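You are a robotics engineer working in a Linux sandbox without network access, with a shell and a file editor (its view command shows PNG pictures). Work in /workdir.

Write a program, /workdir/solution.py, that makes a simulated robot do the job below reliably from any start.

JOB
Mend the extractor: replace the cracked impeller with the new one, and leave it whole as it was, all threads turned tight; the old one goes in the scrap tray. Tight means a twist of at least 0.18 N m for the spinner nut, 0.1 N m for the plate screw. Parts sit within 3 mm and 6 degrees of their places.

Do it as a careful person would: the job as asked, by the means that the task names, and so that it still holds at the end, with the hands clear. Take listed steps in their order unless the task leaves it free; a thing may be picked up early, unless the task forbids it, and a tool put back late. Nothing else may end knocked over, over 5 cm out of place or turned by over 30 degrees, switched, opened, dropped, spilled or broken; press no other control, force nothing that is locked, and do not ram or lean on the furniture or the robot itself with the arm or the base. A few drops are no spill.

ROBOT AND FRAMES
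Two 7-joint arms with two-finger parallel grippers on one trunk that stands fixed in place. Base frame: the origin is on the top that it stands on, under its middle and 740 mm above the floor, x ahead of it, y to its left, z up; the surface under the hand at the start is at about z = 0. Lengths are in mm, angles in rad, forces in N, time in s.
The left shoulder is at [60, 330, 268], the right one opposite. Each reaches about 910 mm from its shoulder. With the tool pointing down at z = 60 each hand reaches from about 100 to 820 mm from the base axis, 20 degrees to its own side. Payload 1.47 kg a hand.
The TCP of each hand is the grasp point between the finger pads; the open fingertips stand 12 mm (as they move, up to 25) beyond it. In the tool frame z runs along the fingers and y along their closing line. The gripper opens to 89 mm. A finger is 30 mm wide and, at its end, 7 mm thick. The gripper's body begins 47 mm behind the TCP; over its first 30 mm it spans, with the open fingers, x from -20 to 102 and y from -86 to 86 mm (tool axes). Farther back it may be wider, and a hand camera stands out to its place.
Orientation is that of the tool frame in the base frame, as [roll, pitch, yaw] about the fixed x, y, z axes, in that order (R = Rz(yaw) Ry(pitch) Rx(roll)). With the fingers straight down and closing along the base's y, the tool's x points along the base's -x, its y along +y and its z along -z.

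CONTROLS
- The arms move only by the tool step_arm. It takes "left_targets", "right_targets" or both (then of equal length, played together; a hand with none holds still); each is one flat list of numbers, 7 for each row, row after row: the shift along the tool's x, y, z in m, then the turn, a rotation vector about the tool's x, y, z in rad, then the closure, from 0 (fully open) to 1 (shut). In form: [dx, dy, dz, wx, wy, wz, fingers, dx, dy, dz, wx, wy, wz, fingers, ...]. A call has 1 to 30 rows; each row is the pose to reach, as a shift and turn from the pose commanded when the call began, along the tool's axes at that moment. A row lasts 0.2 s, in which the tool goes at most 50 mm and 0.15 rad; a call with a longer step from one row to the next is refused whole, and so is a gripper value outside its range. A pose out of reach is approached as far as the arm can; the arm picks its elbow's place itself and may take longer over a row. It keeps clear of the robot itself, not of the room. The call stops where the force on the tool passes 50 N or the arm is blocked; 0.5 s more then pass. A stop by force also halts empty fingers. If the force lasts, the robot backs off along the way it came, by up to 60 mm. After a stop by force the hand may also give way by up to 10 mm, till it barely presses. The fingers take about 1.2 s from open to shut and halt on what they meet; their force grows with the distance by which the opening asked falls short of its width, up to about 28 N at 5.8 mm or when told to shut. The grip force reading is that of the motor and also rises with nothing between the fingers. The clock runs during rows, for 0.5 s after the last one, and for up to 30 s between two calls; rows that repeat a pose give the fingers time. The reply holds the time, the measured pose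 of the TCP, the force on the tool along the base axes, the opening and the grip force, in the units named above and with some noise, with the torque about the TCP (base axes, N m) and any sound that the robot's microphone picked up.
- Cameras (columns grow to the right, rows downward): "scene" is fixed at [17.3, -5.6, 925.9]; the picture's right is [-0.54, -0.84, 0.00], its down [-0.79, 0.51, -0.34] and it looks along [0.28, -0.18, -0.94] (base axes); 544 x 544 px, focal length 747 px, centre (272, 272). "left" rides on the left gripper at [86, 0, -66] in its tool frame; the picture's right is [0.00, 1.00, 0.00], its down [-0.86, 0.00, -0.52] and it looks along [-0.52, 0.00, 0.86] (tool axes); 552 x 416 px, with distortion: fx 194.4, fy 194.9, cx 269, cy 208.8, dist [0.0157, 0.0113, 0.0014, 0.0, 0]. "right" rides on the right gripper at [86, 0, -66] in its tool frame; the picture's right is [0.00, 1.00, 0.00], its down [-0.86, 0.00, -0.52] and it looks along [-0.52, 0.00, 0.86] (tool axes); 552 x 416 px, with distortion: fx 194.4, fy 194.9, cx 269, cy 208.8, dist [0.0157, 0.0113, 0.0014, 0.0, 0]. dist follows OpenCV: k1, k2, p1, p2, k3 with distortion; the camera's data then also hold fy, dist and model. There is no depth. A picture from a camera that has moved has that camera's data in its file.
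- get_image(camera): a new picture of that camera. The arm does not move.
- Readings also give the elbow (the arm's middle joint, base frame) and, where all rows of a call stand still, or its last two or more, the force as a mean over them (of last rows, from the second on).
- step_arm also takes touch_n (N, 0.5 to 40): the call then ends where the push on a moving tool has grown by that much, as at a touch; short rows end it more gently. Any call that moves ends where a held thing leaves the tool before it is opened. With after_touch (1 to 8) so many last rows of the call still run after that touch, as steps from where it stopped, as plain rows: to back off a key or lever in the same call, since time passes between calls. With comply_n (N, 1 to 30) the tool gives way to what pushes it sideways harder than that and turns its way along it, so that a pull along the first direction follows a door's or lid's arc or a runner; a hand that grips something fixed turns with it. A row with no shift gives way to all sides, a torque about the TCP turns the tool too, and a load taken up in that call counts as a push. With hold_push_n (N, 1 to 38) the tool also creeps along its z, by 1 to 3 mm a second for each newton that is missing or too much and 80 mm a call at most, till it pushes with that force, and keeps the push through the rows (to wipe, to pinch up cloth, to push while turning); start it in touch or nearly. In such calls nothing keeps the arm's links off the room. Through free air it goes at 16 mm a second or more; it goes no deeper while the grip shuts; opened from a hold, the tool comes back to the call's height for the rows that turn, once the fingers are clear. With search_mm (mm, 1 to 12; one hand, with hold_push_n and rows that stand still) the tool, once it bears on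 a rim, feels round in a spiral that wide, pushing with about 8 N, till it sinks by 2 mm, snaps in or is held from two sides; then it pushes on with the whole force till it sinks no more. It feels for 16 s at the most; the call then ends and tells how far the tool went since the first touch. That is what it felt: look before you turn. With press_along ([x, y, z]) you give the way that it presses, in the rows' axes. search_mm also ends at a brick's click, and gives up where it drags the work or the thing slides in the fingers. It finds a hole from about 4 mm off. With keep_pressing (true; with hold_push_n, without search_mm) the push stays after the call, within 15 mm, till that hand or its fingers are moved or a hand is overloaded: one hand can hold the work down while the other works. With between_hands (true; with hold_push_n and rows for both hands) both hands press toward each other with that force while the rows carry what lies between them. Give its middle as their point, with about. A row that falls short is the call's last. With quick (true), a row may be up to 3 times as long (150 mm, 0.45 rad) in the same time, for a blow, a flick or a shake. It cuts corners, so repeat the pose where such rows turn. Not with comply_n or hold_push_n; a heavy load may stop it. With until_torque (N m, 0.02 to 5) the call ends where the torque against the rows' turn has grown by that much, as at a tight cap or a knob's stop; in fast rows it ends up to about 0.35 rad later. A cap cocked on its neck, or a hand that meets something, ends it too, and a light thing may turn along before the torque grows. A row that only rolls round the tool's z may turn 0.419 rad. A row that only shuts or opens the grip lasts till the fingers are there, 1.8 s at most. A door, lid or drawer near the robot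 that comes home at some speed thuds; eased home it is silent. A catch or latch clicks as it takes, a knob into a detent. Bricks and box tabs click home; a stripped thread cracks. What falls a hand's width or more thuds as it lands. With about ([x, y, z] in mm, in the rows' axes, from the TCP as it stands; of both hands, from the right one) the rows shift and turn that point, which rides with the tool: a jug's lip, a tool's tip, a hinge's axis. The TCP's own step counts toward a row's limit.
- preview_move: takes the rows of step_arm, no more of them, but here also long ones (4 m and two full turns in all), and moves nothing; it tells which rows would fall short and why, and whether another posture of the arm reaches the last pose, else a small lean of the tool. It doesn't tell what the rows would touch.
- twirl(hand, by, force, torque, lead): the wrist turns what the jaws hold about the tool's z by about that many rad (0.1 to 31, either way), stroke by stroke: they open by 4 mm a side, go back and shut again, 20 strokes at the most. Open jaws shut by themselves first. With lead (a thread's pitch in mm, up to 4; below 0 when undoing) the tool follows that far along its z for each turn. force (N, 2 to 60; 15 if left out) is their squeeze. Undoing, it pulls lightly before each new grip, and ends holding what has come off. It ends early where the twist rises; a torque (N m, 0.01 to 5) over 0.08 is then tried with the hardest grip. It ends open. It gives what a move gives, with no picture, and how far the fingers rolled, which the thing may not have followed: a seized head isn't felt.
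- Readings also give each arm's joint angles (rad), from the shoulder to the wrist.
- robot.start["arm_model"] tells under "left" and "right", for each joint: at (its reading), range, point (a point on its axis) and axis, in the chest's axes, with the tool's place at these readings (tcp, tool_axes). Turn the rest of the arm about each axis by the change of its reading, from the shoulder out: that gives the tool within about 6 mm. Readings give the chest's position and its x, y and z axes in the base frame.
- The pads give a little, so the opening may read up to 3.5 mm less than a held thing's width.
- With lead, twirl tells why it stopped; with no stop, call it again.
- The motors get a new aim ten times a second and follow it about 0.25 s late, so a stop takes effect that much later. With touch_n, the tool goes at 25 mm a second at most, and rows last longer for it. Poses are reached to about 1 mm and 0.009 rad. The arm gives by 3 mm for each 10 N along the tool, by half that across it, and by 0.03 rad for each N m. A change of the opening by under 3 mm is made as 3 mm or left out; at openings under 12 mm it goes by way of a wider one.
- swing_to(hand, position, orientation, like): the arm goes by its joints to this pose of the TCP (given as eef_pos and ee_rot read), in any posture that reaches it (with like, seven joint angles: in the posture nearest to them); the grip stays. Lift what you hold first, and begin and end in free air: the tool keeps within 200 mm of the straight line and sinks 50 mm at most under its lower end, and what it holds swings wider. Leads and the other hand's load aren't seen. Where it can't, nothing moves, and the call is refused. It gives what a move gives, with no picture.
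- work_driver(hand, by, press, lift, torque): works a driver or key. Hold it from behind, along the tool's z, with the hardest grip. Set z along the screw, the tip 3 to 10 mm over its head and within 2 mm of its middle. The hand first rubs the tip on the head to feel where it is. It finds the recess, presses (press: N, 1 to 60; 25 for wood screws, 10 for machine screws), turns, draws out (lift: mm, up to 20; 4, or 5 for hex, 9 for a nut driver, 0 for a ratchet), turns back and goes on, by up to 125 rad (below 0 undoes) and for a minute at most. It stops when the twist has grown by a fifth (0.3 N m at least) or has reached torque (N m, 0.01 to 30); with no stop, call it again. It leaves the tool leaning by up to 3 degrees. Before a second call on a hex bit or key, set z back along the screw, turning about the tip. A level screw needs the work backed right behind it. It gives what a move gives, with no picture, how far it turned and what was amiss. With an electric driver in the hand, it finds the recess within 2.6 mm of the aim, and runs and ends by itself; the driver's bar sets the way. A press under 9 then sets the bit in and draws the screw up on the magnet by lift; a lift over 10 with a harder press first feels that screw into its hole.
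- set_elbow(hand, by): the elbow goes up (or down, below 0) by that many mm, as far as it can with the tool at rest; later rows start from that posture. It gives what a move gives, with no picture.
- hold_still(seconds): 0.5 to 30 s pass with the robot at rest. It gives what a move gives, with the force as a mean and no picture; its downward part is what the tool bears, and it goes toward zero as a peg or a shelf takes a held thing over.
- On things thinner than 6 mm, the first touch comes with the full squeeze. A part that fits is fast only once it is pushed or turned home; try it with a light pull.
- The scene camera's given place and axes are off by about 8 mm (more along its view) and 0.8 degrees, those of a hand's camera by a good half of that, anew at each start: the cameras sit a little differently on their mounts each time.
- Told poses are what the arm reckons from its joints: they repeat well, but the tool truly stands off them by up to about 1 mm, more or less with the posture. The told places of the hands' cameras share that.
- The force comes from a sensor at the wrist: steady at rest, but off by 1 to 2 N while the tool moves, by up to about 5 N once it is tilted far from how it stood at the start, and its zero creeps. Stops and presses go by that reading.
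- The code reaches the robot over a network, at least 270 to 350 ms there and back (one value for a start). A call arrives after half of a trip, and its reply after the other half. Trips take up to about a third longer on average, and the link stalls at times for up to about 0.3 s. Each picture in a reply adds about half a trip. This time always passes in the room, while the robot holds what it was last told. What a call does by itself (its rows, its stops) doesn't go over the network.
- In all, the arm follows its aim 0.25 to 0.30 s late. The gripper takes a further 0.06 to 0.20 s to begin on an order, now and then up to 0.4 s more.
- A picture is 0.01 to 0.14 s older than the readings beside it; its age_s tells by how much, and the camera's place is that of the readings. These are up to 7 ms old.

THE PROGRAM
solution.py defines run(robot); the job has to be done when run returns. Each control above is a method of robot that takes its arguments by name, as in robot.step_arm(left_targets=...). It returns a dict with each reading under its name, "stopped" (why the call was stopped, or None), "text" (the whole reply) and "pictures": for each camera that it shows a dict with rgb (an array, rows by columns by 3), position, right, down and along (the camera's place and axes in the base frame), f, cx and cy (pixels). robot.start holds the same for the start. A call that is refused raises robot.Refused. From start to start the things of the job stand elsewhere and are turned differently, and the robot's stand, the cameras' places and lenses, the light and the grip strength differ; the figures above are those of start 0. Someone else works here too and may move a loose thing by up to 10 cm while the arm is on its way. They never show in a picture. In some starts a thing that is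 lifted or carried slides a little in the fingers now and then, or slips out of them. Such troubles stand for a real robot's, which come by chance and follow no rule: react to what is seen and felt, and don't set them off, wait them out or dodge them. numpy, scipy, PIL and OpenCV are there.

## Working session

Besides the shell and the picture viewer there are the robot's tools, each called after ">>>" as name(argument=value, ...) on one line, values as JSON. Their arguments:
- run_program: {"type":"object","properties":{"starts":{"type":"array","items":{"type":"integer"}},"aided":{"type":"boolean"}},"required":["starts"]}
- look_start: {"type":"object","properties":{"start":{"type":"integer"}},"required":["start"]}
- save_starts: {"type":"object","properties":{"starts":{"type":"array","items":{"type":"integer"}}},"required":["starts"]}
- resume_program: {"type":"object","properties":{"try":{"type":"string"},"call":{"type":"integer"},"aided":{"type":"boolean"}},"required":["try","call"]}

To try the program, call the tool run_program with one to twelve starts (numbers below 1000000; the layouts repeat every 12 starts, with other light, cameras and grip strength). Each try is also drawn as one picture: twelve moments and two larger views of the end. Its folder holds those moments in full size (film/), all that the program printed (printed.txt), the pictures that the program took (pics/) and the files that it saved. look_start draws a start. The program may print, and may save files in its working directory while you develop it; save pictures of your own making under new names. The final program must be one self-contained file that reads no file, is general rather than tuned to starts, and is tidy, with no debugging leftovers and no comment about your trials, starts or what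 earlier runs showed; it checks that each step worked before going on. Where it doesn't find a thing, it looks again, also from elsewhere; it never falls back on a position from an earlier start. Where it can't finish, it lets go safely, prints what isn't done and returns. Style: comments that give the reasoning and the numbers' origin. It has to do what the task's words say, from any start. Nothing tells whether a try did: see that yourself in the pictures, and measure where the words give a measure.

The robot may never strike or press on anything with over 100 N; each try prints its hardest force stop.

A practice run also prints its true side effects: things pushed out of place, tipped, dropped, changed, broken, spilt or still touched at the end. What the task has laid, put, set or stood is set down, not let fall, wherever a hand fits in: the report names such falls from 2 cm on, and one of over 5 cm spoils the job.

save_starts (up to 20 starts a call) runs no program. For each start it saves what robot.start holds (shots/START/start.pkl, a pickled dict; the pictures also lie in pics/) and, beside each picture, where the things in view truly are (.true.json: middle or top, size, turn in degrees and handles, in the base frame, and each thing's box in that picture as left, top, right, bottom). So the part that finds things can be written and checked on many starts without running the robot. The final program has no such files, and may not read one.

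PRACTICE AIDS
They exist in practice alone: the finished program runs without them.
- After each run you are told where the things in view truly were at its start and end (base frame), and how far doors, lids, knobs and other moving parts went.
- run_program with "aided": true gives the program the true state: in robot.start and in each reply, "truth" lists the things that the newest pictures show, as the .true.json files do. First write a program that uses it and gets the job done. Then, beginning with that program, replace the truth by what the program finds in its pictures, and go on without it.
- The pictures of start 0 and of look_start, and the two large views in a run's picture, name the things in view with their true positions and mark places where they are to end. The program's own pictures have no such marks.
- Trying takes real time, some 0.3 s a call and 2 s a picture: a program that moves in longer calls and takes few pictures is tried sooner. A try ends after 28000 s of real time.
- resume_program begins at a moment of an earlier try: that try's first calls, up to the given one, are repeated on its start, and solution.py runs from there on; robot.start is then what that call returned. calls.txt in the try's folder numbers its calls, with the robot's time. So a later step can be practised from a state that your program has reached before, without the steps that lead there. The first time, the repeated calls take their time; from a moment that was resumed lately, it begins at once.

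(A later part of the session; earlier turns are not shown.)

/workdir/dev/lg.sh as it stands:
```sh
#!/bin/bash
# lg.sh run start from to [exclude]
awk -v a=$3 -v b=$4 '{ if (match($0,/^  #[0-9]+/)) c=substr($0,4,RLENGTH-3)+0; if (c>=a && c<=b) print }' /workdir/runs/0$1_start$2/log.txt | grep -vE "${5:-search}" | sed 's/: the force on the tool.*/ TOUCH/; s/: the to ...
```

```bash
cd /workdir && dev/lg.sh 39 76 366 474 "search|align|stand|impel|screws" | grep -vE " grip | regrip_nut " | cut -c1-110 | awk '{ if ($4=="twist") {tw=tw" "$(NF-1)} else { if (tw!="") print "      twist" tw; tw=""; print } }' | head -70
```

```text
#369 t759 r wind n13 h10,u0.099 (257.6 -62.4 76.5 y-81.5 l-0.1,-0.0) F[-0.7 -3.6 11.4] Mz0.02 w26.9 
#370 t760 r put_on_nut n1 (257.6 -62.4 76.5 y-81.4 l-0.1,-0.0) F[-0.8 -1. 3.5] Mz0.00 w26.9 
#374 t772 r wind n13 h10,u0.099 (257.9 -62.7 74.9 y-81.3 l-0.1,-0.0) F[-3.4 -5.2 12.7] Mz0.03 w26.9 
#375 t773 r put_on_nut n1 (257.8 -62.7 74.9 y-81.2 l-0.1,-0.1) F[ 0.1 -0.2 0.7] Mz-0.01 w26.9 
#379 t784 r wind n13 h10,u0.099 (257.5 -62.8 74.7 y-81.5 l-0.2,-0.1) F[-0.2 -3.2 8.5] Mz0.03 w26.9 
#380 t784 r put_on_nut n1 (257.5 -62.8 74.7 y-81.5 l-0.3,-0.2) F[ 2.8 -0.1 2.4] Mz0.01 w26.9 
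#384 t795 r wind n13 h10,u0.099 (257.6 -62.6 73.3 y-81.4 l-0.2,-0.1) F[-0.1 -3.5 8.4] Mz0.03 w26.9 
#385 t796 r put_on_nut n1 (257.6 -62.6 73.3 y-81.4 l-0.2,-0.1) F[ 2.6 -0.2 2.1] Mz-0.02 w26.9 
#390 t814 r wind n49 h10,u0.099 (257.5 -62.5 72.1 y-81.5 l0.1,0.2) F[-0.3 -2.8 8.5] Mz0.02 w27.2 
#391 t815 r put_on_nut n1 (257.5 -62.5 72.1 y-81.5 l0.1,0.2) F[-0.4 -1.5 3.5] Mz0.00 w27.2 
#395 t825 r wind n49 h10,u0.099 (257.3 -61.9 71.3 y127.1 l-0.0,-0.1) F[ 0.3 -1.1 0.2] Mz-0.10 w27.2 row 13 TOR
#396 t827 r wind n3 h10 (257.3 -61.9 71.3 y124.7 l-0.1,-0.2) F[-0.1 -1.1 9.6] Mz0.13 w27.2 
      twist Mz0.05 Mz-0.03 Mz0.03
#400 t831 r wind n37 h10,u0.099 (257.3 -62.2 71.2 y123.9 l-0.2,-0.0) F[ 0.5 -1.2 -0.1] Mz-0.11 w27.2 row 2 TOR
#401 t833 r wind n3 h10 (257.4 -62.0 71.1 y121.8 l-0.0,-0.1) F[-0.4 -5.4 10.9] Mz0.17 w27.2 
      twist Mz0.15 Mz0.08 Mz0.06
#405 t838 r wind n3 h10 (257.4 -61.8 71.0 y118.8 l-0.2,0.0) F[ 0.7 -4.2 9.9] Mz0.20 w27.2 
      twist Mz0.18 Mz0.07 Mz0.18
#409 t843 r wind n3 h10 (257.4 -61.6 70.7 y116.2 l-0.2,-0.1) F[-0.5 -2.1 9.5] Mz0.33 w27.2 
      twist Mz0.17 Mz0.11 Mz0.15
#413 t848 r wind n3 h10 (257.4 -61.5 70.6 y113.5 l-0.3,-0.3) F[-0.3 -1.7 8.8] Mz0.26 w27.2 
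      twist Mz0.06 Mz0.15 Mz0.15
#417 t853 r wind n3 h10 (257.5 -61.4 70.4 y110.8 l-0.2,-0.3) F[ 0.1 -2.8 10.3] Mz0.40 w27.2 
      twist Mz0.40 Mz0.25 Mz0.09
#421 t859 r put_on_nut n5 h10 (257.8 -60.8 69.6 y102.1 l-0.1,-0.2) F[ 0.2 -2.9 9.9] Mz0.30 w28.2 
      twist Mz0.17 Mz0.19 Mz0.16 Mz0.07 Mz0.18
#427 t866 r put_on_nut n1 (257.8 -60.8 69.5 y101.6 l-0.0,-0.3) F[1.1 0.7 2.9] Mz0.13 w28.2 
#431 t873 r wind n49 h10,u0.099 (257.2 -63.4 71.1 y188.5 l0.2,0.1) F[ 0.9 -1.2 -0.1] Mz-0.17 w28.2 row 2 TORQ
#432 t874 r wind n3 h10 (256.9 -62.4 71.0 y186.3 l0.1,0.2) F[ 0.2 -5.5 10.4] Mz0.17 w28.2 
      twist Mz0.16 Mz0.08 Mz0.11
#436 t879 r wind n3 h10 (257.2 -62.3 70.6 y183.3 l0.2,-0.1) F[ 0.4 -5. 9.7] Mz0.12 w28.2 
      twist Mz0.13 Mz0.12 Mz0.05
#440 t884 r wind n3 h10 (257.8 -62.2 70.2 y180.2 l-0.0,0.1) F[ 0.1 -5.5 9.4] Mz0.12 w27.5 
      twist Mz0.10 Mz0.03 Mz-0.03
#444 t889 r wind n47 h10,u0.099 (257.5 -62.3 69.8 y179.8 l-0.1,0.1) F[ 0. -2.2 0.4] Mz-0.18 w27.2 row 2 TORQ
#445 t890 r wind n3 h10 (257.8 -61.8 69.7 y177.4 l-0.0,-0.1) F[ 0.4 -4.6 12.7] Mz0.28 w26.9 
      twist Mz0.20 Mz0.14 Mz0.19
#449 t896 r wind n3 h10 (257.8 -61.6 69.4 y175.0 l-0.2,-0.1) F[ 1.5 -3.2 8.5] Mz0.35 w27.2 
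      twist Mz0.22 Mz0.28 Mz0.20
#453 t901 r put_on_nut n5 h10 (258.1 -61.6 68.4 y166.1 l-0.1,-0.1) F[ 0.8 -3. 9.2] Mz0.28 w28.2 
      twist Mz0.14 Mz0.23 Mz0.12 Mz0.11 Mz0.18
#459 t908 r put_on_nut n1 (258.1 -61.8 68.3 y165.8 l-0.2,-0.2) F[0.8 2. 1.7] Mz0.02 w28.2 
refused row 1 steps farther than a row can; nothing moved
#463 t914 r wind n49 h10,u0.099 (257.8 -63.0 71.3 y188.2 l0.0,-0.0) F[ 1.5 -2.8 0.1] Mz-0.12 w27.5 row 2 TORQ
#464 t916 r wind n3 h10 (257.8 -61.8 70.9 y185.6 l-0.1,-0.1) F[ 0.7 -3.9 9.7] Mz0.05 w27.5 
      twist Mz-0.02 Mz-0.04 Mz-0.05
#468 t920 r wind n48 h10,u0.099 (257.6 -61.9 70.5 y185.0 l-0.3,-0.1) F[ 0.6 -1.2 -0.4] Mz-0.09 w27.2 row 2 TOR
#469 t922 r wind n3 h10 (258.1 -61.8 70.3 y183.0 l0.1,-0.0) F[ 0.2 -1.8 11.1] Mz0.18 w26.9 
      twist Mz0.12 Mz0.14 Mz0.14
#473 t927 r wind n3 h10 (258.2 -61.9 70.0 y180.3 l-0.1,-0.2) F[ 0.9 -1.5 8.6] Mz0.37 w27.2 
```

```bash
cd /workdir && grep -E "^== |^While" runs/039_start80/log.txt | sed -n '8,14p'; dev/lg.sh 39 80 345 680 "search|align|stand|impel|screws" | grep -vE " grip | regrip_nut |fit" | cut -c1-110 | awk '{ if ($4=="twist") {tw=tw" "$(NF-1)} else { if (tw!="") print "      twist" tw; tw=""; print } }' | awk '/wind n3|twist/{c++; if (c%9) next} {print}' | head -90
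```

```text
== STEP 7 tightening the spinner nut at call 334 cpu 23
While tightening the spinner nut: the spinner nut doesn't go tight.
== STEP 8 putting on the plate at call 676 cpu 25
== STEP 9 tightening the plate screws at call 697 cpu 25
== STEP 10 snapping on the grille at call 1112 cpu 29
== STEP 11 sliding the fan back at call 1136 cpu 31
== STEP 12 taking the hands clear at call 1136 cpu 31
#345 t725 r lift n10 t7 (299.4 -260.0 54.5 y9.7 l-0.1,0.2) F[ 0. 0. -0.3] Mz0.01 w26.9 
#346 t727 r lift n5 (299.2 -260.2 108.3 y9.7 l-0.1,0.2) F[ 0.1 0. -0.2] Mz0.00 w26.9 
#348 t733 r travel n25 (192.1 -134.4 108.1 y191.0 l0.4,-0.4) F[ 0. -0.3 0.1] Mz0.00 w26.9 
#353 t739 r lower n4 t3 (192.6 -133.4 85.2 y191.5 l0.1,0.0) F[-0.3 -0.2 0.3] Mz0.01 w26.9 row 3 TOUCH
#354 t743 r start_nut n17 h4,u0.25 (192.1 -134.8 79.5 y-79.0 l0.1,0.0) F[-0.4 -0.4 0.5] Mz0.03 w26.9 
#355 t745 r nut_holds n5 (191.8 -135.3 79.5 y-78.9 l0.1,0.0) F[-0.4 0. -5.9] Mz0.02 w26.9 
#356 t746 r nut_holds n1 (192.0 -133.7 79.6 y-78.9 l0.1,0.0) F[-0.4 -1.2 -0.9] Mz0.00 w26.9 
#360 t757 r wind n13 h10,u0.099 (192.3 -133.9 77.4 y-79.0 l-0.0,-0.2) F[-1.7 -1.3 11.5] Mz0.03 w26.9 
#361 t758 r put_on_nut n1 (192.0 -134.5 77.5 y-79.0 l-0.0,-0.4) F[0.2 2.9 0. ] Mz0.02 w26.9 
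#365 t769 r wind n13 h10,u0.099 (192.9 -132.8 76.5 y-78.9 l-0.3,-0.2) F[-0.4 -0.7 9.3] Mz0.05 w26.9 
#366 t770 r put_on_nut n1 (192.6 -133.3 76.5 y-78.9 l-0.3,-0.3) F[1.8 2.7 0.7] Mz0.05 w27.1 
#370 t782 r wind n13 h10,u0.099 (192.8 -134.4 75.8 y-78.9 l-0.0,0.2) F[-1.5 -2.5 9.2] Mz0.04 w26.9 
#371 t783 r put_on_nut n1 (192.8 -134.4 75.8 y-78.9 l-0.2,0.1) F[ 0.6 -0.3 3.7] Mz0.04 w26.9 
#375 t794 r wind n13 h10,u0.099 (193.0 -134.4 74.7 y-79.1 l0.0,0.1) F[-0.3 -2.9 11.8] Mz0.04 w26.9 
#376 t795 r put_on_nut n1 (192.7 -134.6 74.8 y-79.1 l0.0,0.1) F[2.1 1.7 0.3] Mz0.02 w26.9 
#380 t807 r wind n13 h10,u0.099 (192.6 -134.1 74.2 y-79.1 l-0.0,0.1) F[-3.3 -4. 9.9] Mz0.04 w26.9 
#381 t808 r put_on_nut n1 (192.5 -134.2 74.2 y-79.1 l-0.1,0.0) F[1.7 1.4 0.3] Mz0.04 w26.9 
#385 t820 r wind n13 h10,u0.099 (193.0 -134.0 73.1 y-79.0 l0.1,0.1) F[-2. -3.7 11.9] Mz0.04 w26.9 
#386 t821 r put_on_nut n1 (192.9 -134.1 73.1 y-79.0 l-0.0,0.1) F[1.7 1.5 0.3] Mz0.01 w26.9 
#391 t839 r wind n49 h10,u0.099 (192.8 -133.8 72.2 y-79.2 l-0.0,0.2) F[ 0.3 -2. 8.7] Mz0.03 w26.9 
#392 t840 r put_on_nut n1 (192.7 -133.8 72.2 y-79.2 l-0.0,0.2) F[2.3 0.6 2.5] Mz0.01 w26.9 
#396 t852 r wind n49 h10,u0.099 (194.2 -131.7 71.5 y80.6 l-0.2,-0.1) F[0. 0. 0.8] Mz0.06 w26.9 row 21 TORQ
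#401 t858 r wind n29 h10,u0.099 (194.1 -131.9 71.4 y77.5 l-0.4,-0.5) F[ 0.1 -0.7 0.5] Mz-0.14 w27.1 row 2 TORQ
#414 t876 r wind n3 h10 (193.7 -132.0 70.7 y67.1 l-0.1,-0.4) F[1. 0.7 7.7] Mz0.26 w27.1 
#426 t892 r put_on_nut n5 h10 (193.5 -132.1 69.3 y52.4 l-0.2,-0.2) F[-0.1 -0.5 10.8] Mz0.27 w28.1 
#432 t900 r put_on_nut n1 (193.3 -132.5 69.1 y52.0 l-0.3,-0.2) F[2.1 2.2 2.7] Mz-0.12 w28.1 
#436 t907 r wind n49 h10,u0.099 (192.0 -134.6 70.5 y189.6 l-0.1,-0.1) F[-0.6 -1. 0.4] Mz-0.25 w27.1 row 2 TORQ
#441 t914 r wind n3 h10 (193.9 -132.0 70.1 y184.7 l-0.3,-0.1) F[-3.3 -1.3 12.5] Mz0.41 w27.1 
#445 t920 r put_on_nut n5 h10 (194.2 -132.1 69.0 y175.8 l-0.1,-0.1) F[ 0.7 -3.1 10. ] Mz0.29 w28.1 
#451 t927 r put_on_nut n1 (193.7 -132.9 68.9 y175.3 l-0.1,-0.2) F[2.4 0.9 0.8] Mz0.02 w28.1 
refused row 1 steps farther than a row can; nothing moved
#455 t933 r wind n49 h10,u0.099 (192.4 -134.2 70.4 y189.8 l0.0,-0.0) F[-1. -1.1 1.4] Mz-0.22 w27.1 row 2 TORQ
#464 t946 r put_on_nut n5 h10 (193.7 -131.8 69.5 y176.6 l-0.5,-0.6) F[-2.3 -0.3 10.7] Mz0.28 w28.1 
#470 t953 r put_on_nut n1 (193.5 -132.3 69.4 y176.1 l-0.4,-0.6) F[-2.1 2.4 3.3] Mz0.12 w28.1 
refused row 1 steps farther than a row can; nothing moved
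#474 t960 r wind n49 h10,u0.099 (192.0 -134.9 69.9 y188.7 l-0.3,-0.1) F[-0.4 -0.8 0.1] Mz-0.10 w27.1 row 2 TOR
      twist Mz0.14 Mz0.14 Mz0.08
#483 t973 r put_on_nut n5 h10 (194.1 -131.3 68.5 y175.4 l-0.5,-0.4) F[-0.2 1.5 8. ] Mz0.25 w28.1 
#489 t981 r put_on_nut n1 (193.9 -131.7 68.3 y174.9 l-0.4,-0.3) F[0.2 0.7 4.8] Mz-0.09 w28.1 
While tightening the spinner nut: the spinner nut doesn't go tight.
#490 t982 l free_hands n1 (299.9 329.7 389.9 y-25.8 l-0.0,-0.1) F[-0.3 0.1 0.1] Mz-0.02 w37.7 
#491 t983 r free_hands n1 (194.0 -131.1 68.3 y175.1 l-0.4,-0.3) F[-1.1 -3.5 7.2] Mz-0.16 w28.1 
#492 t984 r free_hands n6 t5 (194.3 -131.2 68.3 y175.3 l-0.4,-0.4) F[-0.3 -0.8 0.1] Mz-0.14 w28.1 row 5 TOUCH
#493 t986 r free_hands n1 (194.2 -131.4 68.3 y175.3 l-0.4,-0.4) F[-2.5 -0.4 3.4] Mz0.01 w28.1 
#495 t989 r release n5 (194.5 -130.8 133.1 y175.3 l-0.4,-0.3) F[-0.2 0.1 -0.3] Mz0.00 w43.9 
#497 t995 r travel n21 (300.4 -329.2 390.0 y26.0 l-0.2,-0.1) F[-0.4 0.2 0.2] Mz0.01 w43.9 
#499 t999 r travel n16 (192.0 -133.8 137.3 y-79.0 l0.1,0.0) F[-0.3 0.1 -0.1] Mz0.01 w43.9 
#502 t1006 r fetch n14 t5 (197.2 -130.8 72.1 y-79.4 l-0.1,0.1) F[-0.4 0.3 0.3] Mz0.00 w43.9 
#507 t1015 r wind n49 h10,u0.099 (196.7 -131.4 71.3 y188.3 l-0.0,-0.1) F[-0.4 -1.3 0.6] Mz-0.02 w26.9 row 2 TO
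#516 t1028 r put_on_nut n5 h10 (199.1 -127.3 70.1 y174.9 l-0.0,-0.2) F[-3.7 1.4 10.6] Mz0.21 w28.1 
#522 t1036 r put_on_nut n1 (199.2 -128.4 70.2 y174.4 l-0.0,-0.3) F[2.3 0.8 2.6] Mz0.10 w28.1 
refused row 1 steps farther than a row can; nothing moved
#526 t1042 r wind n49 h10,u0.099 (196.9 -131.5 70.0 y189.8 l-0.0,0.2) F[-0.8 -1.4 1.2] Mz-0.22 w27.1 row 2 TOR
#527 t1044 r wind n3 h10 (198.5 -128.1 70.0 y187.7 l-0.1,0.1) F[-3.6 -2.3 12.1] Mz0.18 w27.1 
#535 t1055 r put_on_nut n5 h10 (199.1 -127.9 68.6 y176.4 l-0.4,-0.3) F[-0.9 -0.2 10.2] Mz0.20 w28.1 
#541 t1063 r put_on_nut n1 (198.9 -128.4 68.5 y176.0 l-0.4,-0.2) F[0.3 1.8 3.3] Mz0.02 w28.1 
refused row 1 steps farther than a row can; nothing moved
#545 t1069 r wind n49 h10,u0.099 (196.9 -130.8 70.5 y190.2 l-0.0,0.0) F[-0.5 -0.1 0.4] Mz-0.09 w26.9 row 2 TOR
#554 t1082 r put_on_nut n5 h10 (198.9 -128.2 69.3 y176.6 l-0.4,-0.3) F[-0.9 0.1 10.1] Mz0.32 w28.1 
      twist Mz0.13 Mz0.14 Mz0.04 Mz0.15 Mz0.17
#560 t1090 r put_on_nut n1 (198.7 -128.7 69.2 y176.1 l-0.3,-0.3) F[0.4 2.1 4. ] Mz-0.08 w28.1 
refused row 1 steps farther than a row can; nothing moved
#564 t1096 r wind n49 h10,u0.099 (197.2 -130.9 70.1 y189.6 l0.0,-0.1) F[-0.8 -1.1 1.1] Mz-0.17 w27.1 row 2 TOR
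#573 t1109 r put_on_nut n5 h10 (198.9 -128.4 68.6 y176.1 l-0.3,-0.4) F[-1. 0.5 9.6] Mz0.28 w28.1 
#579 t1116 r put_on_nut n1 (198.6 -129.0 68.6 y175.6 l-0.2,-0.4) F[1.1 2.7 1.6] Mz0.07 w28.1 
refused row 1 steps farther than a row can; nothing moved
#583 t1122 r wind n49 h10,u0.099 (197.2 -130.8 70.9 y189.9 l0.1,-0.0) F[-1.2 0. 0.2] Mz-0.05 w27.1 row 2 TORQ
      twist Mz0.26 Mz0.24 Mz0.28
#592 t1135 r put_on_nut n5 h10 (198.9 -127.9 69.5 y176.5 l-0.1,-0.4) F[-0.7 -0.1 9.6] Mz0.28 w28.1 
#598 t1143 r put_on_nut n1 (198.8 -128.2 69.4 y176.1 l-0.1,-0.3) F[1.3 2.1 2.9] Mz-0.09 w28.1 
refused row 1 steps farther than a row can; nothing moved
#602 t1149 r wind n49 h10,u0.099 (197.2 -130.8 70.7 y190.0 l-0.2,0.2) F[-0.9 -1.3 1.2] Mz-0.25 w27.1 row 2 TOR
#611 t1162 r put_on_nut n5 h10 (198.8 -127.3 69.0 y176.9 l-0.3,-0.6) F[-0.6 1.2 8.5] Mz0.27 w28.1 
#617 t1169 r put_on_nut n1 (198.8 -128.3 69.1 y176.5 l-0.1,-0.5) F[2.4 2.1 2.2] Mz0.07 w28.1 
refused row 1 steps farther than a row can; nothing moved
#621 t1176 r wind n49 h10,u0.099 (196.8 -131.7 69.8 y190.1 l-0.1,-0.0) F[-0.4 -1.4 1.3] Mz-0.26 w27.1 row 2 TO
#626 t1182 r wind n3 h10 (198.3 -127.5 69.7 y185.6 l-0.2,-0.1) F[-4. 1.3 10.7] Mz0.38 w27.1 
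#630 t1188 r put_on_nut n5 h10 (198.1 -128.2 68.7 y176.8 l-0.5,-0.2) F[-1.9 -0.9 9.6] Mz0.34 w27.6 
#636 t1196 r put_on_nut n1 (198.0 -128.3 68.6 y176.3 l-0.5,-0.3) F[1.2 2.8 1.6] Mz0.08 w28.1 
refused row 1 steps farther than a row can; nothing moved
#640 t1202 r wind n49 h10,u0.099 (197.7 -129.5 70.6 y186.1 l-0.3,0.1) F[-0.6 -0.3 0.1] Mz-0.26 w26.9 row 3 TOR
#649 t1215 r put_on_nut n5 h10 (198.5 -128.0 69.4 y172.7 l-0.3,-0.2) F[-0.4 1.9 8.2] Mz0.34 w28.1 
#655 t1222 r put_on_nut n1 (198.6 -128.8 69.1 y172.3 l-0.1,-0.2) F[-2.3 2.9 6.3] Mz0.00 w28.1 
refused row 1 steps farther than a row can; nothing moved
#659 t1229 r wind n49 h10,u0.099 (197.0 -131.8 69.1 y189.5 l0.0,-0.0) F[-0.3 -0.8 0.1] Mz-0.28 w27.1 row 2 TOR
      twist Mz0.00 Mz0.01 Mz0.07
#668 t1242 r put_on_nut n5 h10 (198.3 -128.5 67.9 y176.5 l-0.1,-0.2) F[-0.2 0.4 9.1] Mz0.34 w27.6 
#674 t1249 r put_on_nut n1 (198.3 -128.5 67.8 y176.2 l-0.0,-0.2) F[0.4 2.3 2.9] Mz0.15 w27.6 
#676 t1253 r release n5 (196.8 -131.1 131.9 y175.7 l-0.0,-0.2) F[-0.5 0.3 0. ] Mz0.00 w43.7 
== STEP 8 putting on the plate at call 676 cpu 25
```

```bash
cd /workdir && dev/lg.sh 39 77 70 100 "search" | cut -c1-170; echo; dev/lg.sh 39 82 286 345 "search|align|housing x1" | cut -c1-150 | head -50
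```

```text
#70 t125 l park n2 (298.8 181.1 93.3 y-60.7 l-0.2,0.2) F[-0.4 -0.8 -0.6] Mz0.00 w41.9 
#71 t129 l lower n14 t3 (298.7 180.7 43.4 y-60.6 l-0.2,0.2) F[-0.7 0.9 2.9] Mz-0.02 w41.9 row 14 TOUCH
#72 t130 l grip n1 (298.9 180.4 43.3 y-60.6 l-0.2,0.2) F[-0.5 -0.4 0.1] Mz0.00 w62.0 
#73 t132 l release n5 (299.2 180.8 109.4 y-60.7 l-0.3,0.3) F[-0.5 0. -0.3] Mz0.00 w62.0 
== STEP 2 undoing the plate screws at call 73 cpu 18
#75 t136 l travel n10 (300.2 330.3 390.2 y-25.7 l0.0,0.0) F[ 0. -0.2 0.5] Mz0.00 w62.4 
#77 t138 r travel n8 (195.0 -428.2 249.2 y4.0 l0.0,-0.3) F[ 0.1 -0.4 0.3] Mz0.02 w54.5 
screws [([194.0, -107.0, 51.0], [42.0, 60.0], 0)]
fit[16] stand x1 (170.5 -465.0 0.0 y-86.2 l0.0,0.0) share 0.77 moved 0.9 err [-1.52 1.96] dyaw -2.2 true z [0.0, 85.0] tilt 0
fit[16] stand x1 (170.5 -465.0 0.0 y-86.2 l0.0,0.0) share 0.77 moved 3.1 err [-1.51 1.95] dyaw -2.2 true z [0.0, 85.0] tilt 0
#79 t140 r align n3 (195.5 -429.9 249.5 y4.0 l0.0,-0.3) F[-0.4 -0.6 0.1] Mz0.01 w54.5 
#80 t144 r fetch n14 t5 (195.3 -430.0 183.7 y3.5 l-0.2,0.0) F[-0.6 -0.4 0.3] Mz0.01 w54.5 
#81 t146 r grip n1 (195.4 -429.9 183.5 y3.6 l-0.2,0.0) F[-0.6 -0.5 0.3] Mz0.01 w29.7 
#82 t149 r lift n10 t7 (195.4 -430.1 208.3 y3.6 l-0.2,0.0) F[-0.5 -0.5 -0.9] Mz0.00 w29.0 
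#83 t151 r lift n6 (195.4 -429.9 271.0 y3.6 l-0.2,0.0) F[-0.2 -0.4 -1.1] Mz0.01 w29.0 
#85 t156 r travel n19 (193.5 -108.2 249.8 y-76.0 l0.1,-0.2) F[-0.4 -0.2 -0.3] Mz0.01 w30.0 
screws [([228.0, 51.0, 51.0], [42.0, 60.0], 0), ([210.0, -70.0, 51.0], [42.0, 60.0], 0)]
fit[17] housing x1 (212.1 -50.6 0.0 y261.7 l0.0,0.0) share 0.37 moved 2.3 err [ -7.05 -40.92] dyaw -0.3 true z [0.0, 62.0] tilt 0
fit[17] housing x1 (218.3 -8.6 0.0 y261.5 l0.0,0.0) share 1.00 moved 1.4 err [-0.86 1.04] dyaw -0.5 true z [0.0, 62.0] tilt 0
#88 t158 r travel n4 (209.1 -68.9 250.1 y-75.0 l0.1,-0.2) F[-0.4 -0.5 -0.6] Mz0.01 w30.0 
screws [([228.0, 51.0, 51.0], [42.0, 60.0], 0), ([210.0, -70.0, 51.0], [42.0, 60.0], 0)]
fit[18] housing x1 (218.2 -8.3 0.0 y261.6 l0.0,0.0) share 1.00 moved 0.3 err [-0.97 1.3 ] dyaw -0.4 true z [0.0, 62.0] tilt 0
fit[18] housing x1 (218.2 -8.3 0.0 y261.6 l0.0,0.0) share 1.00 moved 0.3 err [-0.97 1.3 ] dyaw -0.4 true z [0.0, 62.0] tilt 0
screws [([228.0, 51.0, 51.0], [42.0, 60.0], 0), ([210.0, -70.0, 51.0], [42.0, 60.0], 0)]
fit[19] driver x1 (208.7 -68.3 78.1 y-75.0 l0.1,-0.2) share 0.00 moved 0.0 err [ 3.92 21.34] dyaw 27.0 true z [55.0, 263.0] tilt 83
fit[19] driver x1 (207.1 -62.5 78.1 y-75.0 l0.1,-0.2) share 0.00 moved 0.0 err [ 2.37 27.14] dyaw 27.0 true z [55.0, 263.0] tilt 83
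fit[19] driver x1 (210.2 -74.1 78.1 y-75.0 l0.1,-0.2) share 0.00 moved 0.0 err [ 5.47 15.54] dyaw 27.0 true z [55.0, 263.0] tilt 83
While undoing the plate screws: the driver is not in the hand as it should be.
#91 t161 l free_hands n1 (300.1 330.2 390.0 y-25.7 l0.0,0.0) F[-0.1 -0.1 0.1] Mz0.00 w62.0 
#92 t162 r free_hands n1 (209.1 -69.0 250.1 y-75.0 l0.1,-0.2) F[-0.4 -0.6 -0.5] Mz0.00 w30.0 
#93 t164 r free_hands n8 (208.9 -69.4 272.5 y-75.0 l0.1,-0.2) F[-0.5 -0.2 -1. ] Mz0.01 w30.0 
#95 t169 r travel n20 (196.4 -430.2 272.4 y3.7 l0.0,-0.1) F[-0.4 -0.3 -0.8] Mz0.01 w30.0 
screws [([210.0, -70.0, 51.0], [42.0, 60.0], 0)]
fit[20] stand x1 (170.5 -465.0 0.0 y-86.2 l0.0,0.0) share 0.00 moved 0.0 err [ -29.52 -160.04] dyaw 8.8 true z [0.0, 85.0] tilt 0
fit[20] stand x1 (193.9 -351.8 0.0 y-94.7 l0.0,0.0) share 0.38 moved 1.1 err [ -6.12 -46.81] dyaw 0.3 true z [0.0, 85.0] tilt 0
#98 t172 r travel n5 (170.9 -465.3 300.2 y-10.6 l0.1,-0.1) F[ 0.2 0.2 -0.8] Mz0.00 w30.0 
screws [([210.0, -70.0, 51.0], [42.0, 60.0], 0)]
fit[21] stand x2 (170.5 -465.0 0.0 y-86.2 l0.0,0.0) share 0.00 moved 0.0 err [ -29.52 -160.04] dyaw 8.8 true z [0.0, 85.0] tilt 0
fit[21] stand x2 (198.5 -303.5 0.0 y-95.0 l0.0,0.0) share 0.77 moved 2.7 err [-1.55 1.54] dyaw 0.0 true z [0.0, 85.0] tilt 0

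#287 t655 r travel n17 (299.2 -328.4 390.0 y25.7 l-0.5,0.1) F[-0.5 -0.2 -0.2] Mz0.00 w54.9 
#289 t659 l travel n17 (134.4 -154.0 137.8 y62.4 l0.1,0.1) F[-0.2 -0.4 0.4] Mz0.00 w88.7 
screws [([119.0, -93.0, 57.0], [46.0, 68.0], 24), ([155.0, -212.0, 57.0], [48.0, 66.0], 0)]
#293 t667 l fetch n14 t5 (136.3 -156.0 71.9 y62.8 l0.1,0.1) F[-0.1 -0.2 0.4] Mz0.00 w88.7 
#294 t669 l grip n1 (136.1 -156.0 72.3 y62.8 l0.1,0.1) F[-0.6 0.1 0.8] Mz-0.01 w82.2 
#295 t671 l lift n10 t7 (136.7 -156.5 82.3 y62.8 l0.3,0.1) F[-0.2 -0.5 -0.8] Mz-0.03 w82.2 row 7 TOUCH
While taking off the plate: the plate doesn't come free.
#296 t672 l free_hands n1 (136.5 -156.9 82.1 y62.8 l0.2,0.0) F[-0.5 -0.2 -0.2] Mz-0.02 w82.2 
#297 t674 r free_hands n1 (298.3 -327.7 389.9 y25.7 l-0.5,0.1) F[-0.4 -0.1 0. ] Mz0.00 w54.9 
#298 t676 l free_hands n6 t5 (136.4 -156.3 94.7 y62.8 l0.3,-0.0) F[ 0. 0. -0.7] Mz-0.01 w82.2 
#299 t679 l lift n10 t7 (136.2 -156.5 118.1 y62.8 l0.3,-0.0) F[ 0.1 -0.3 -1.1] Mz-0.01 w82.2 
#300 t680 l lift n1 (136.2 -156.4 119.8 y62.8 l0.3,-0.0) F[-0.3 -0.5 -1.2] Mz0.00 w82.2 
#302 t686 l travel n26 (299.3 299.7 98.5 y-35.5 l-0.2,-0.1) F[-0.6 -0.3 -0.7] Mz0.00 w82.2 
screws [([362.0, 309.0, 82.0], [72.0, 91.0], 5), ([241.0, 289.0, 73.0], [63.0, 82.0], 5)]
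fit[37] plate x1 (300.9 297.2 77.4 y-170.1 l-6.4,-1.1) share 0.77 moved 3.0 err [-1.92 -0.9 ] dyaw 0.9 true z [68.0, 103.0] tilt 5
fit[37] plate x1 (294.5 303.2 78.0 y-170.5 l-0.2,-0.1) share 0.00 moved 0.0 err [-7.53 5.22] dyaw 0.5 true z [68.0, 103.0] tilt 5
fit[37] plate x1 (301.0 297.1 77.0 y-170.0 l-6.3,-1.2) share 0.75 moved 3.5 err [-1.8 -1.03] dyaw 1.0 true z [68.0, 103.0] tilt 5
#304 t688 l park n2 (301.3 302.8 71.7 y-36.3 l5.8,0.8) F[ 0. -0.5 -0.7] Mz-0.01 w82.2 
#305 t692 l lower n14 t3 (301.6 303.0 28.7 y-36.2 l6.1,1.1) F[ 0.1 -0.7 -0.2] Mz-0.01 w82.2 row 13 TOUCH
#306 t694 l park n5 (300.9 303.0 99.3 y-36.2 l6.1,1.1) F[-0.3 -0.8 -0.5] Mz-0.02 w82.2 
#308 t696 l travel n6 (380.2 343.3 98.9 y-27.2 l6.0,2.0) F[ 0. -0.2 -0.4] Mz-0.01 w82.2 
screws [([439.0, 360.0, 75.0], [65.0, 84.0], 5), ([322.0, 322.0, 80.0], [70.0, 89.0], 5)]
fit[38] plate x1 (379.6 340.3 77.4 y-161.7 l-0.1,0.1) share 0.77 moved 0.5 err [-1.44 -0.73] dyaw 0.3 true z [70.0, 101.0] tilt 5
fit[38] plate x1 (379.5 340.4 77.8 y-161.7 l-0.3,0.2) share 0.75 moved 5.6 err [-1.58 -0.58] dyaw 0.3 true z [70.0, 101.0] tilt 5
fit[38] plate x1 (380.8 340.4 77.3 y-161.8 l-0.4,-0.1) share 0.31 moved 5.2 err [-0.26 -0.63] dyaw 0.2 true z [70.0, 101.0] tilt 5
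#310 t698 l park n2 (380.1 342.8 71.2 y-27.2 l6.0,2.0) F[-0.1 -0.1 -1.1] Mz0.00 w82.2 
#311 t702 l lower n14 t3 (381.0 343.0 28.0 y-27.2 l5.7,1.8) F[-0.3 -0.6 0.2] Mz-0.02 w82.2 row 14 TOUCH
#312 t704 l park n5 (380.3 342.7 100.2 y-27.2 l6.1,2.0) F[-0.4 -0.5 -0.9] Mz0.00 w82.2 
#314 t707 l travel n7 (299.2 383.1 99.2 y11.0 l3.7,5.3) F[-0.4 -0.6 -0.6] Mz0.00 w82.2 
screws [([337.0, 433.0, 75.0], [65.0, 84.0], 4), ([267.0, 330.0, 81.0], [71.0, 90.0], 4)]
fit[39] plate x1 (299.8 379.8 78.1 y-123.6 l0.2,0.2) share 0.79 moved 1.0 err [-1.12 -2.19] dyaw 0.4 true z [70.0, 101.0] tilt 4
fit[39] plate x1 (299.7 379.8 78.6 y-123.6 l-0.0,0.2) share 0.79 moved 5.1 err [-1.31 -2.15] dyaw 0.4 true z [70.0, 101.0] tilt 4
fit[39] plate x1 (301.7 378.1 79.3 y-125.5 l-0.7,-1.2) share 0.16 moved 6.1 err [ 0.65 -4.03] dyaw -1.5 true z [70.0, 101.0] tilt 4
#316 t709 l park n2 (299.2 383.8 71.4 y11.4 l3.2,5.1) F[-0.2 -0.5 -1.1] Mz0.00 w82.2 
#317 t712 l lower n14 t3 (299.4 383.6 27.9 y11.4 l3.3,5.0) F[ 0.2 -0.6 -0.4] Mz0.00 w82.2 row 13 TOUCH
#318 t714 l park n5 (298.8 383.4 98.9 y11.4 l3.2,5.1) F[-0.1 -0.2 -0.7] Mz-0.01 w82.2 
While freeing the hands: there is no free spot for the plate.
#319 t715 l free_hands n1 (298.9 383.4 98.7 y11.4 l3.2,5.1) F[-0.2 -0.1 -0.8] Mz-0.01 w82.2 
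#320 t716 r free_hands n1 (297.8 -326.7 390.0 y25.7 l-0.5,0.0) F[-0.5 0. 0.1] Mz0.00 w54.9 
#321 t719 l free_hands n6 t5 (299.0 383.3 110.4 y11.4 l3.2,5.1) F[ 0.2 -0.4 -0.9] Mz0.00 w82.2 
#322 t721 l lift n10 t7 (298.6 383.3 134.6 y11.4 l3.2,5.1) F[ 0.1 -0.2 -0.6] Mz0.01 w82.2 
#323 t722 l lift n1 (298.4 383.4 135.1 y11.4 l3.2,5.1) F[-0.1 -0.2 -0.8] Mz0.00 w82.2 
While freeing the hands: there is no free spot for the plate.
#324 t724 l free_hands n1 (298.6 383.5 135.2 y11.4 l3.2,5.1) F[-0.2 -0.4 -0.6] Mz0.00 w82.2 
#325 t725 r free_hands n1 (297.2 -325.9 389.6 y25.7 l-0.5,0.0) F[-0.2 -0.1 -0.1] Mz0.00 w54.9 
#326 t727 l free_hands n6 t5 (298.4 383.4 146.8 y11.4 l3.2,5.1) F[ 0.2 -0.1 -0.9] Mz-0.01 w82.2 
#327 t730 l lift n10 t7 (298.1 383.3 171.0 y11.4 l3.2,5.1) F[ 0.1 -0.2 -1. ] Mz0.00 w82.2 
#328 t731 l lift n1 (298.0 383.4 171.6 y11.4 l3.2,5.1) F[-0.1 -0.5 -0.8] Mz-0.01 w82.2 
While freeing the hands: there is no free spot for the plate.
== FAILED taking off the plate
```

```bash
cd /workdir && dev/lg.sh 39 72 700 800 "search|align|screws| twist " | cut -c1-150 | head -90
```

```text
#700 t1294 l wind n49 h10,u0.099 (217.9 -174.0 70.3 y59.7 l0.2,-0.3) F[-3.2 1.2 2.3] Mz-0.10 w26.9 row 2 TORQ
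#701 t1296 l wind n3 h10 (221.6 -173.6 70.6 y57.9 l0.0,0.2) F[-3.2 2.3 10.5] Mz0.20 w27.1 
#705 t1301 l wind n3 h10 (222.6 -173.7 70.1 y55.0 l-0.1,0.3) F[-2.3 0.7 9.6] Mz0.29 w27.1 
#709 t1306 l put_on_nut n5 h10 (223.2 -174.3 69.8 y46.6 l-0.4,0.3) F[-1.9 2. 11.4] Mz0.42 w27.6 
#715 t1314 l put_on_nut n1 (223.1 -174.1 69.6 y46.2 l-0.4,0.3) F[-0.1 -1.3 4.8] Mz0.13 w27.6 
#716 t1316 l grip n1 (223.1 -174.0 69.5 y46.2 l-0.4,0.3) F[-0.3 0. 0.1] Mz0.01 w43.7 
#717 t1318 l release n5 (221.4 -173.1 134.2 y46.2 l-0.1,0.1) F[-0.3 -0.2 0.2] Mz-0.01 w43.7 
== STEP 8 putting on the plate at call 717 cpu 25
#719 t1322 l travel n14 (220.0 -173.1 137.8 y-49.5 l-0.2,-0.1) F[-0.3 0.1 0.2] Mz-0.01 w88.8 
fit[41] housing x1 (226.4 -168.2 0.0 y263.7 l0.0,0.0) share 0.96 moved 8.9 err [-0.74 1.99] dyaw -0.3 true z [0.0, 62.0] tilt 0
fit[41] housing x1 (226.4 -168.2 0.0 y263.7 l0.0,0.0) share 0.95 moved 0.3 err [-0.73 1.99] dyaw -0.3 true z [0.0, 62.0] tilt 0
#722 t1327 l travel n16 (420.6 341.3 85.7 y30.5 l0.1,0.1) F[-0.2 -0.2 0.2] Mz0.00 w88.8 
fit[42] plate x1 (422.3 339.7 0.0 y-14.6 l0.0,0.0) share 0.84 moved 1.2 err [-0.74 0.71] dyaw 0.4 true z [0.0, 15.0] tilt 0
fit[42] plate x1 (422.3 339.7 0.0 y-14.6 l0.0,0.0) share 0.84 moved 2.9 err [-0.74 0.71] dyaw 0.4 true z [0.0, 15.0] tilt 0
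#726 t1334 l fetch n14 t5 (421.9 339.4 20.3 y30.4 l-0.0,0.2) F[-0.5 0.3 0.4] Mz0.00 w88.8 
#727 t1336 l grip n1 (422.0 339.6 20.6 y30.4 l-0.0,0.2) F[0. 0. 0.4] Mz0.00 w82.1 
#728 t1340 l lift n10 t7 (422.2 339.8 45.1 y30.4 l0.1,0.1) F[-0.1 -0.3 -1. ] Mz0.00 w82.1 
#729 t1342 l lift n5 (422.5 339.3 97.8 y30.4 l0.1,0.1) F[-0.3 0.3 -1.2] Mz-0.01 w82.1 
#731 t1348 l travel n24 (225.5 -167.6 95.6 y-51.3 l-0.0,0.1) F[-0.3 -0.4 -0.9] Mz0.00 w82.1 
fit[43] plate x1 (224.8 -165.8 76.1 y-96.4 l0.2,2.5) share 0.87 moved 2.2 err [-1.22 2.5 ] dyaw -0.4 true z [75.0, 90.0] tilt 0
fit[43] plate x1 (224.6 -165.8 76.8 y-96.4 l0.2,3.0) share 0.90 moved 4.4 err [-1.36 2.63] dyaw -0.4 true z [75.0, 90.0] tilt 0
fit[43] plate x1 (229.1 -170.1 75.9 y-95.7 l0.1,0.4) share 0.43 moved 2.4 err [ 3.1 -2.02] dyaw 0.3 true z [75.0, 90.0] tilt 0
#734 t1351 l lower n4 t3 (227.2 -171.6 76.4 y-51.2 l-0.2,-2.9) F[-0.7 0.3 -0.9] Mz-0.02 w82.1 row 4 TOUCH
#735 t1356 l wiggle n18 h3 (227.1 -171.7 76.2 y-51.0 l0.1,-3.2) F[-1.3 0.3 2.5] Mz0.03 w82.1 
#736 t1357 l lower n3 t3 (226.8 -171.5 75.9 y-51.0 l0.0,-3.2) F[-0.1 -0.1 0. ] Mz0.00 w82.1 row 3 TOUCH
#737 t1362 l wiggle n18 h3 (227.3 -171.0 75.5 y-51.3 l-0.2,-2.8) F[-0.1 -1.3 2.2] Mz0.07 w82.1 
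#738 t1363 l lower n3 t3 (227.2 -171.0 75.5 y-51.4 l-0.2,-2.9) F[-0.4 -0.2 0. ] Mz-0.02 w82.1 row 2 TOUCH
#739 t1367 l wiggle n18 h3 (228.0 -171.8 75.4 y-51.5 l-0.2,-2.9) F[ 0.9 -2.8 1.8] Mz-0.17 w82.1 
#740 t1369 l lower n3 t3 (227.6 -170.9 75.4 y-51.5 l-0.2,-3.0) F[-0.3 -0.5 0.9] Mz-0.02 w82.1 row 2 TOUCH
#741 t1373 l wiggle n18 h3 (228.5 -171.2 75.2 y-51.3 l-0.2,-2.9) F[ 2.5 -1.2 1.9] Mz-0.13 w82.1 
#742 t1374 l lower n3 t3 (228.7 -170.4 75.2 y-51.3 l-0.2,-2.8) F[ 1.6 -1.2 -0.1] Mz-0.03 w82.1 row 2 TOUCH
While putting on the plate: the plate doesn't go into its place.
#743 t1376 l free_hands n1 (228.6 -170.4 75.6 y-51.3 l-0.3,-3.0) F[ 1.3 -0.6 -1.6] Mz0.01 w82.1 
#744 t1377 r free_hands n1 (300.1 -329.4 389.7 y25.9 l-0.2,0.1) F[-0.2 0.1 0.2] Mz0.01 w43.9 
#745 t1378 l free_hands n6 t5 (228.8 -170.7 78.2 y-51.3 l-0.2,-2.9) F[-0.2 0.5 -0.5] Mz-0.01 w82.1 row 4 TOUCH
#746 t1379 l free_hands n1 (228.2 -170.7 76.5 y-51.3 l-0.2,-2.9) F[-0.7 -0.2 -0.6] Mz-0.01 w82.1 
#747 t1381 l grip n1 (228.4 -170.8 76.6 y-51.3 l-0.2,-2.9) F[-0.3 -0.1 0.2] Mz-0.01 w88.8 
#748 t1383 l release n5 (228.3 -171.0 143.5 y-51.3 l-0.2,-2.9) F[-0.4 0. 0.5] Mz-0.01 w88.8 
#750 t1388 l travel n23 (298.9 328.8 391.2 y-25.7 l-0.2,-0.1) F[ 0. -0.2 -0.1] Mz0.00 w88.8 
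#752 t1392 r travel n10 (225.7 -168.7 139.8 y38.7 l-0.1,-0.0) F[ 0.2 -0.2 0.4] Mz0.01 w88.3 
fit[44] housing x1 (228.1 -170.5 0.0 y263.5 l0.0,0.0) share 1.00 moved 2.8 err [-1.02 -0.27] dyaw -0.5 true z [0.0, 62.0] tilt 0
fit[44] housing x1 (228.1 -170.5 0.0 y263.5 l0.0,0.0) share 1.00 moved 0.8 err [-1.02 -0.27] dyaw -0.5 true z [0.0, 62.0] tilt 0
#755 t1394 r travel n3 (228.0 -170.6 138.1 y38.7 l-0.1,-0.0) F[-0.1 0.1 0.4] Mz0.00 w88.3 
fit[45] housing x1 (228.3 -170.5 0.0 y263.6 l0.0,0.0) share 1.00 moved 0.3 err [-0.75 -0.25] dyaw -0.4 true z [0.0, 62.0] tilt 0
fit[45] housing x1 (228.3 -170.5 0.0 y263.6 l0.0,0.0) share 1.00 moved 0.3 err [-0.75 -0.24] dyaw -0.4 true z [0.0, 62.0] tilt 0
#758 t1400 r fetch n14 t5 (228.3 -170.0 72.3 y38.7 l-0.1,-0.0) F[0. 0.1 0.5] Mz0.00 w88.3 
#759 t1402 r grip n1 (228.2 -169.9 72.6 y38.7 l-0.1,-0.0) F[0. 0.4 0.6] Mz-0.01 w82.1 
#760 t1404 r lift n10 t7 (227.9 -170.1 81.8 y38.7 l-0.1,-0.0) F[ 0. 0.3 -0.6] Mz0.01 w82.1 row 7 TOUCH
While putting on the plate: the plate doesn't come free.
#761 t1405 l free_hands n1 (298.2 328.3 392.2 y-25.7 l-0.2,-0.1) F[-0.2 -0.3 -0.4] Mz0.00 w88.8 
#762 t1406 r free_hands n1 (227.7 -170.3 81.6 y38.7 l-0.1,-0.0) F[ 0. 0.3 -0.7] Mz0.01 w82.1 
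#763 t1408 r free_hands n6 t5 (227.7 -170.2 87.5 y38.7 l-0.2,-0.2) F[-0.1 0.2 0.5] Mz0.00 w25.5 row 3 : the held thing left the tool; the commanded 
While freeing the hands: right hand: stopped in row 3 : the held thing left the tool; the commanded pose is now the measured one.
#764 t1409 l free_hands n1 (297.3 327.7 393.2 y-25.7 l-0.2,-0.1) F[-0.2 0.2 -0.1] Mz0.00 w88.8 
#765 t1410 r free_hands n1 (227.7 -170.3 87.3 y38.8 l-0.2,0.0) F[0.1 0.2 0.4] Mz0.00 w0.0 
#766 t1413 r free_hands n9 (227.3 -170.5 173.3 y38.8 l-0.1,-0.0) F[0.1 0.2 0.4] Mz-0.01 w0.0 
#767 t1415 r grip n1 (227.4 -170.4 173.0 y38.8 l-0.1,-0.0) F[0.1 0.1 0.4] Mz-0.01 w88.8 
fit[46] plate x1 (224.8 -216.1 -3.1 y82.9 l-0.3,-1.8) share 0.57 moved 6.7 err [ -2.27 -43.38] dyaw -0.1 true z [52.0, 67.0] tilt 0
fit[46] plate x1 (226.5 -173.5 49.7 y82.8 l-0.2,0.2) share 0.94 moved 2.7 err [-0.5 -0.44] dyaw -0.2 true z [52.0, 67.0] tilt 0
fit[46] plate x1 (226.5 -168.4 58.7 y82.8 l0.9,-1.3) share 0.99 moved 4.0 err [-0.4 4.41] dyaw -0.2 true z [52.0, 67.0] tilt 0
#770 t1419 r travel n9 (299.9 -330.5 390.5 y25.5 l0.1,-0.2) F[-0.2 0.1 0.7] Mz-0.01 w88.8 
#772 t1422 r travel n10 (228.3 -170.4 140.0 y38.6 l0.0,-0.0) F[ 0.1 -0.2 0.6] Mz0.00 w88.8 
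fit[47] housing x1 (226.4 -172.3 0.0 y262.7 l0.0,0.0) share 1.00 moved 2.6 err [-0.69 -0.35] dyaw -0.3 true z [0.0, 62.0] tilt 0
fit[47] housing x1 (226.4 -172.3 0.0 y262.7 l0.0,0.0) share 1.00 moved 0.9 err [-0.69 -0.35] dyaw -0.3 true z [0.0, 62.0] tilt 0
#775 t1425 r travel n3 (226.4 -167.9 145.2 y37.8 l0.1,-0.0) F[-0.2 0.2 0.4] Mz-0.01 w88.8 
fit[48] plate x1 (226.6 -168.0 58.7 y-97.1 l0.9,-1.3) share 0.86 moved 0.4 err [-0.28 4.78] dyaw -0.1 true z [52.0, 67.0] tilt 0
fit[48] plate x1 (226.4 -168.0 58.7 y-97.2 l0.0,0.0) share 0.75 moved 0.4 err [-0.57 4.96] dyaw -0.2 true z [52.0, 67.0] tilt 0
#778 t1431 r fetch n14 t5 (226.6 -168.0 78.6 y37.8 l0.1,-0.0) F[-0.2 0.3 0.7] Mz0.00 w88.8 
#779 t1434 r grip n1 (230.5 -163.1 89.9 y37.9 l-0.2,-0.8) F[-3. 3.7 21.5] Mz-0.05 w0.0 
#780 t1436 r grip n1 (230.8 -163.1 89.4 y37.9 l-0.2,-0.8) F[0.1 0.2 0.5] Mz0.00 w88.8 
#781 t1438 r fetch n7 (225.6 -169.5 142.8 y37.9 l0.0,0.1) F[0.2 0. 0.5] Mz0.01 w88.8 
#783 t1440 r travel n3 (226.2 -168.6 143.7 y37.9 l0.0,0.1) F[0.1 0. 0.6] Mz0.00 w88.8 
fit[49] plate x1 (226.6 -168.0 58.7 y-97.1 l0.9,-1.3) share 0.00 moved 0.0 err [-22.28 24.78] dyaw -0.1 true z [52.0, 67.0] tilt 0
fit[49] plate x1 (252.6 -194.0 58.7 y-97.3 l0.0,0.0) share 0.54 moved 2.8 err [ 3.58 -1. ] dyaw -0.3 true z [52.0, 67.0] tilt 0
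#786 t1443 r travel n3 (252.0 -194.9 143.4 y37.9 l0.0,0.1) F[-0.2 0.6 0.5] Mz0.01 w88.8 
fit[50] plate x1 (257.6 -195.3 58.7 y-97.4 l0.0,0.0) share 0.72 moved 5.2 err [ 8.59 -2.33] dyaw -0.4 true z [52.0, 67.0] tilt 0
fit[50] plate x1 (248.8 -189.0 58.7 y-97.4 l0.0,0.0) share 0.74 moved 4.0 err [-0.25 4.05] dyaw -0.4 true z [52.0, 67.0] tilt 0
#791 t1452 r fetch n14 t5 (248.8 -188.3 79.1 y37.3 l0.0,0.2) F[-0.3 -0.2 0.4] Mz0.00 w88.8 
#792 t1454 r grip n1 (252.2 -184.1 89.9 y37.5 l-0.3,-0.3) F[-2.8 3. 20.8] Mz-0.03 w0.0 
#793 t1458 r grip n1 (252.2 -184.2 89.6 y37.5 l-0.3,-0.3) F[-0.1 0.3 0.4] Mz0.01 w88.3 
#794 t1460 r fetch n7 (247.9 -189.8 142.6 y37.5 l-0.2,0.1) F[-0.1 0.2 0.3] Mz0.00 w88.3 
#796 t1462 r travel n3 (247.8 -189.8 142.4 y37.5 l-0.1,0.1) F[-0.2 0.1 0.5] Mz0.01 w88.3 
fit[51] plate x1 (248.8 -189.0 58.7 y-97.4 l0.0,0.0) share 0.00 moved 0.0 err [-22.25 25.05] dyaw 0.6 true z [52.0, 67.0] tilt 0
fit[51] plate x1 (274.4 -215.5 58.7 y-97.7 l0.0,0.0) share 0.58 moved 3.0 err [ 3.44 -1.46] dyaw 0.3 true z [52.0, 67.0] tilt 0
While putting on the plate: the fingers don't get hold of the plate.
#798 t1464 l free_hands n1 (297.4 327.7 393.2 y-25.7 l-0.2,-0.1) F[-0.1 -0.1 0.1] Mz0.00 w88.8 
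#799 t1465 r free_hands n1 (247.5 -190.4 140.8 y37.5 l-0.1,0.1) F[0.1 0.3 0.5] Mz0.00 w88.3 
#800 t1467 r free_hands n7 (247.3 -190.2 206.6 y37.5 l-0.1,0.0) F[0. 0.1 0.4] Mz0.01 w88.3 
```

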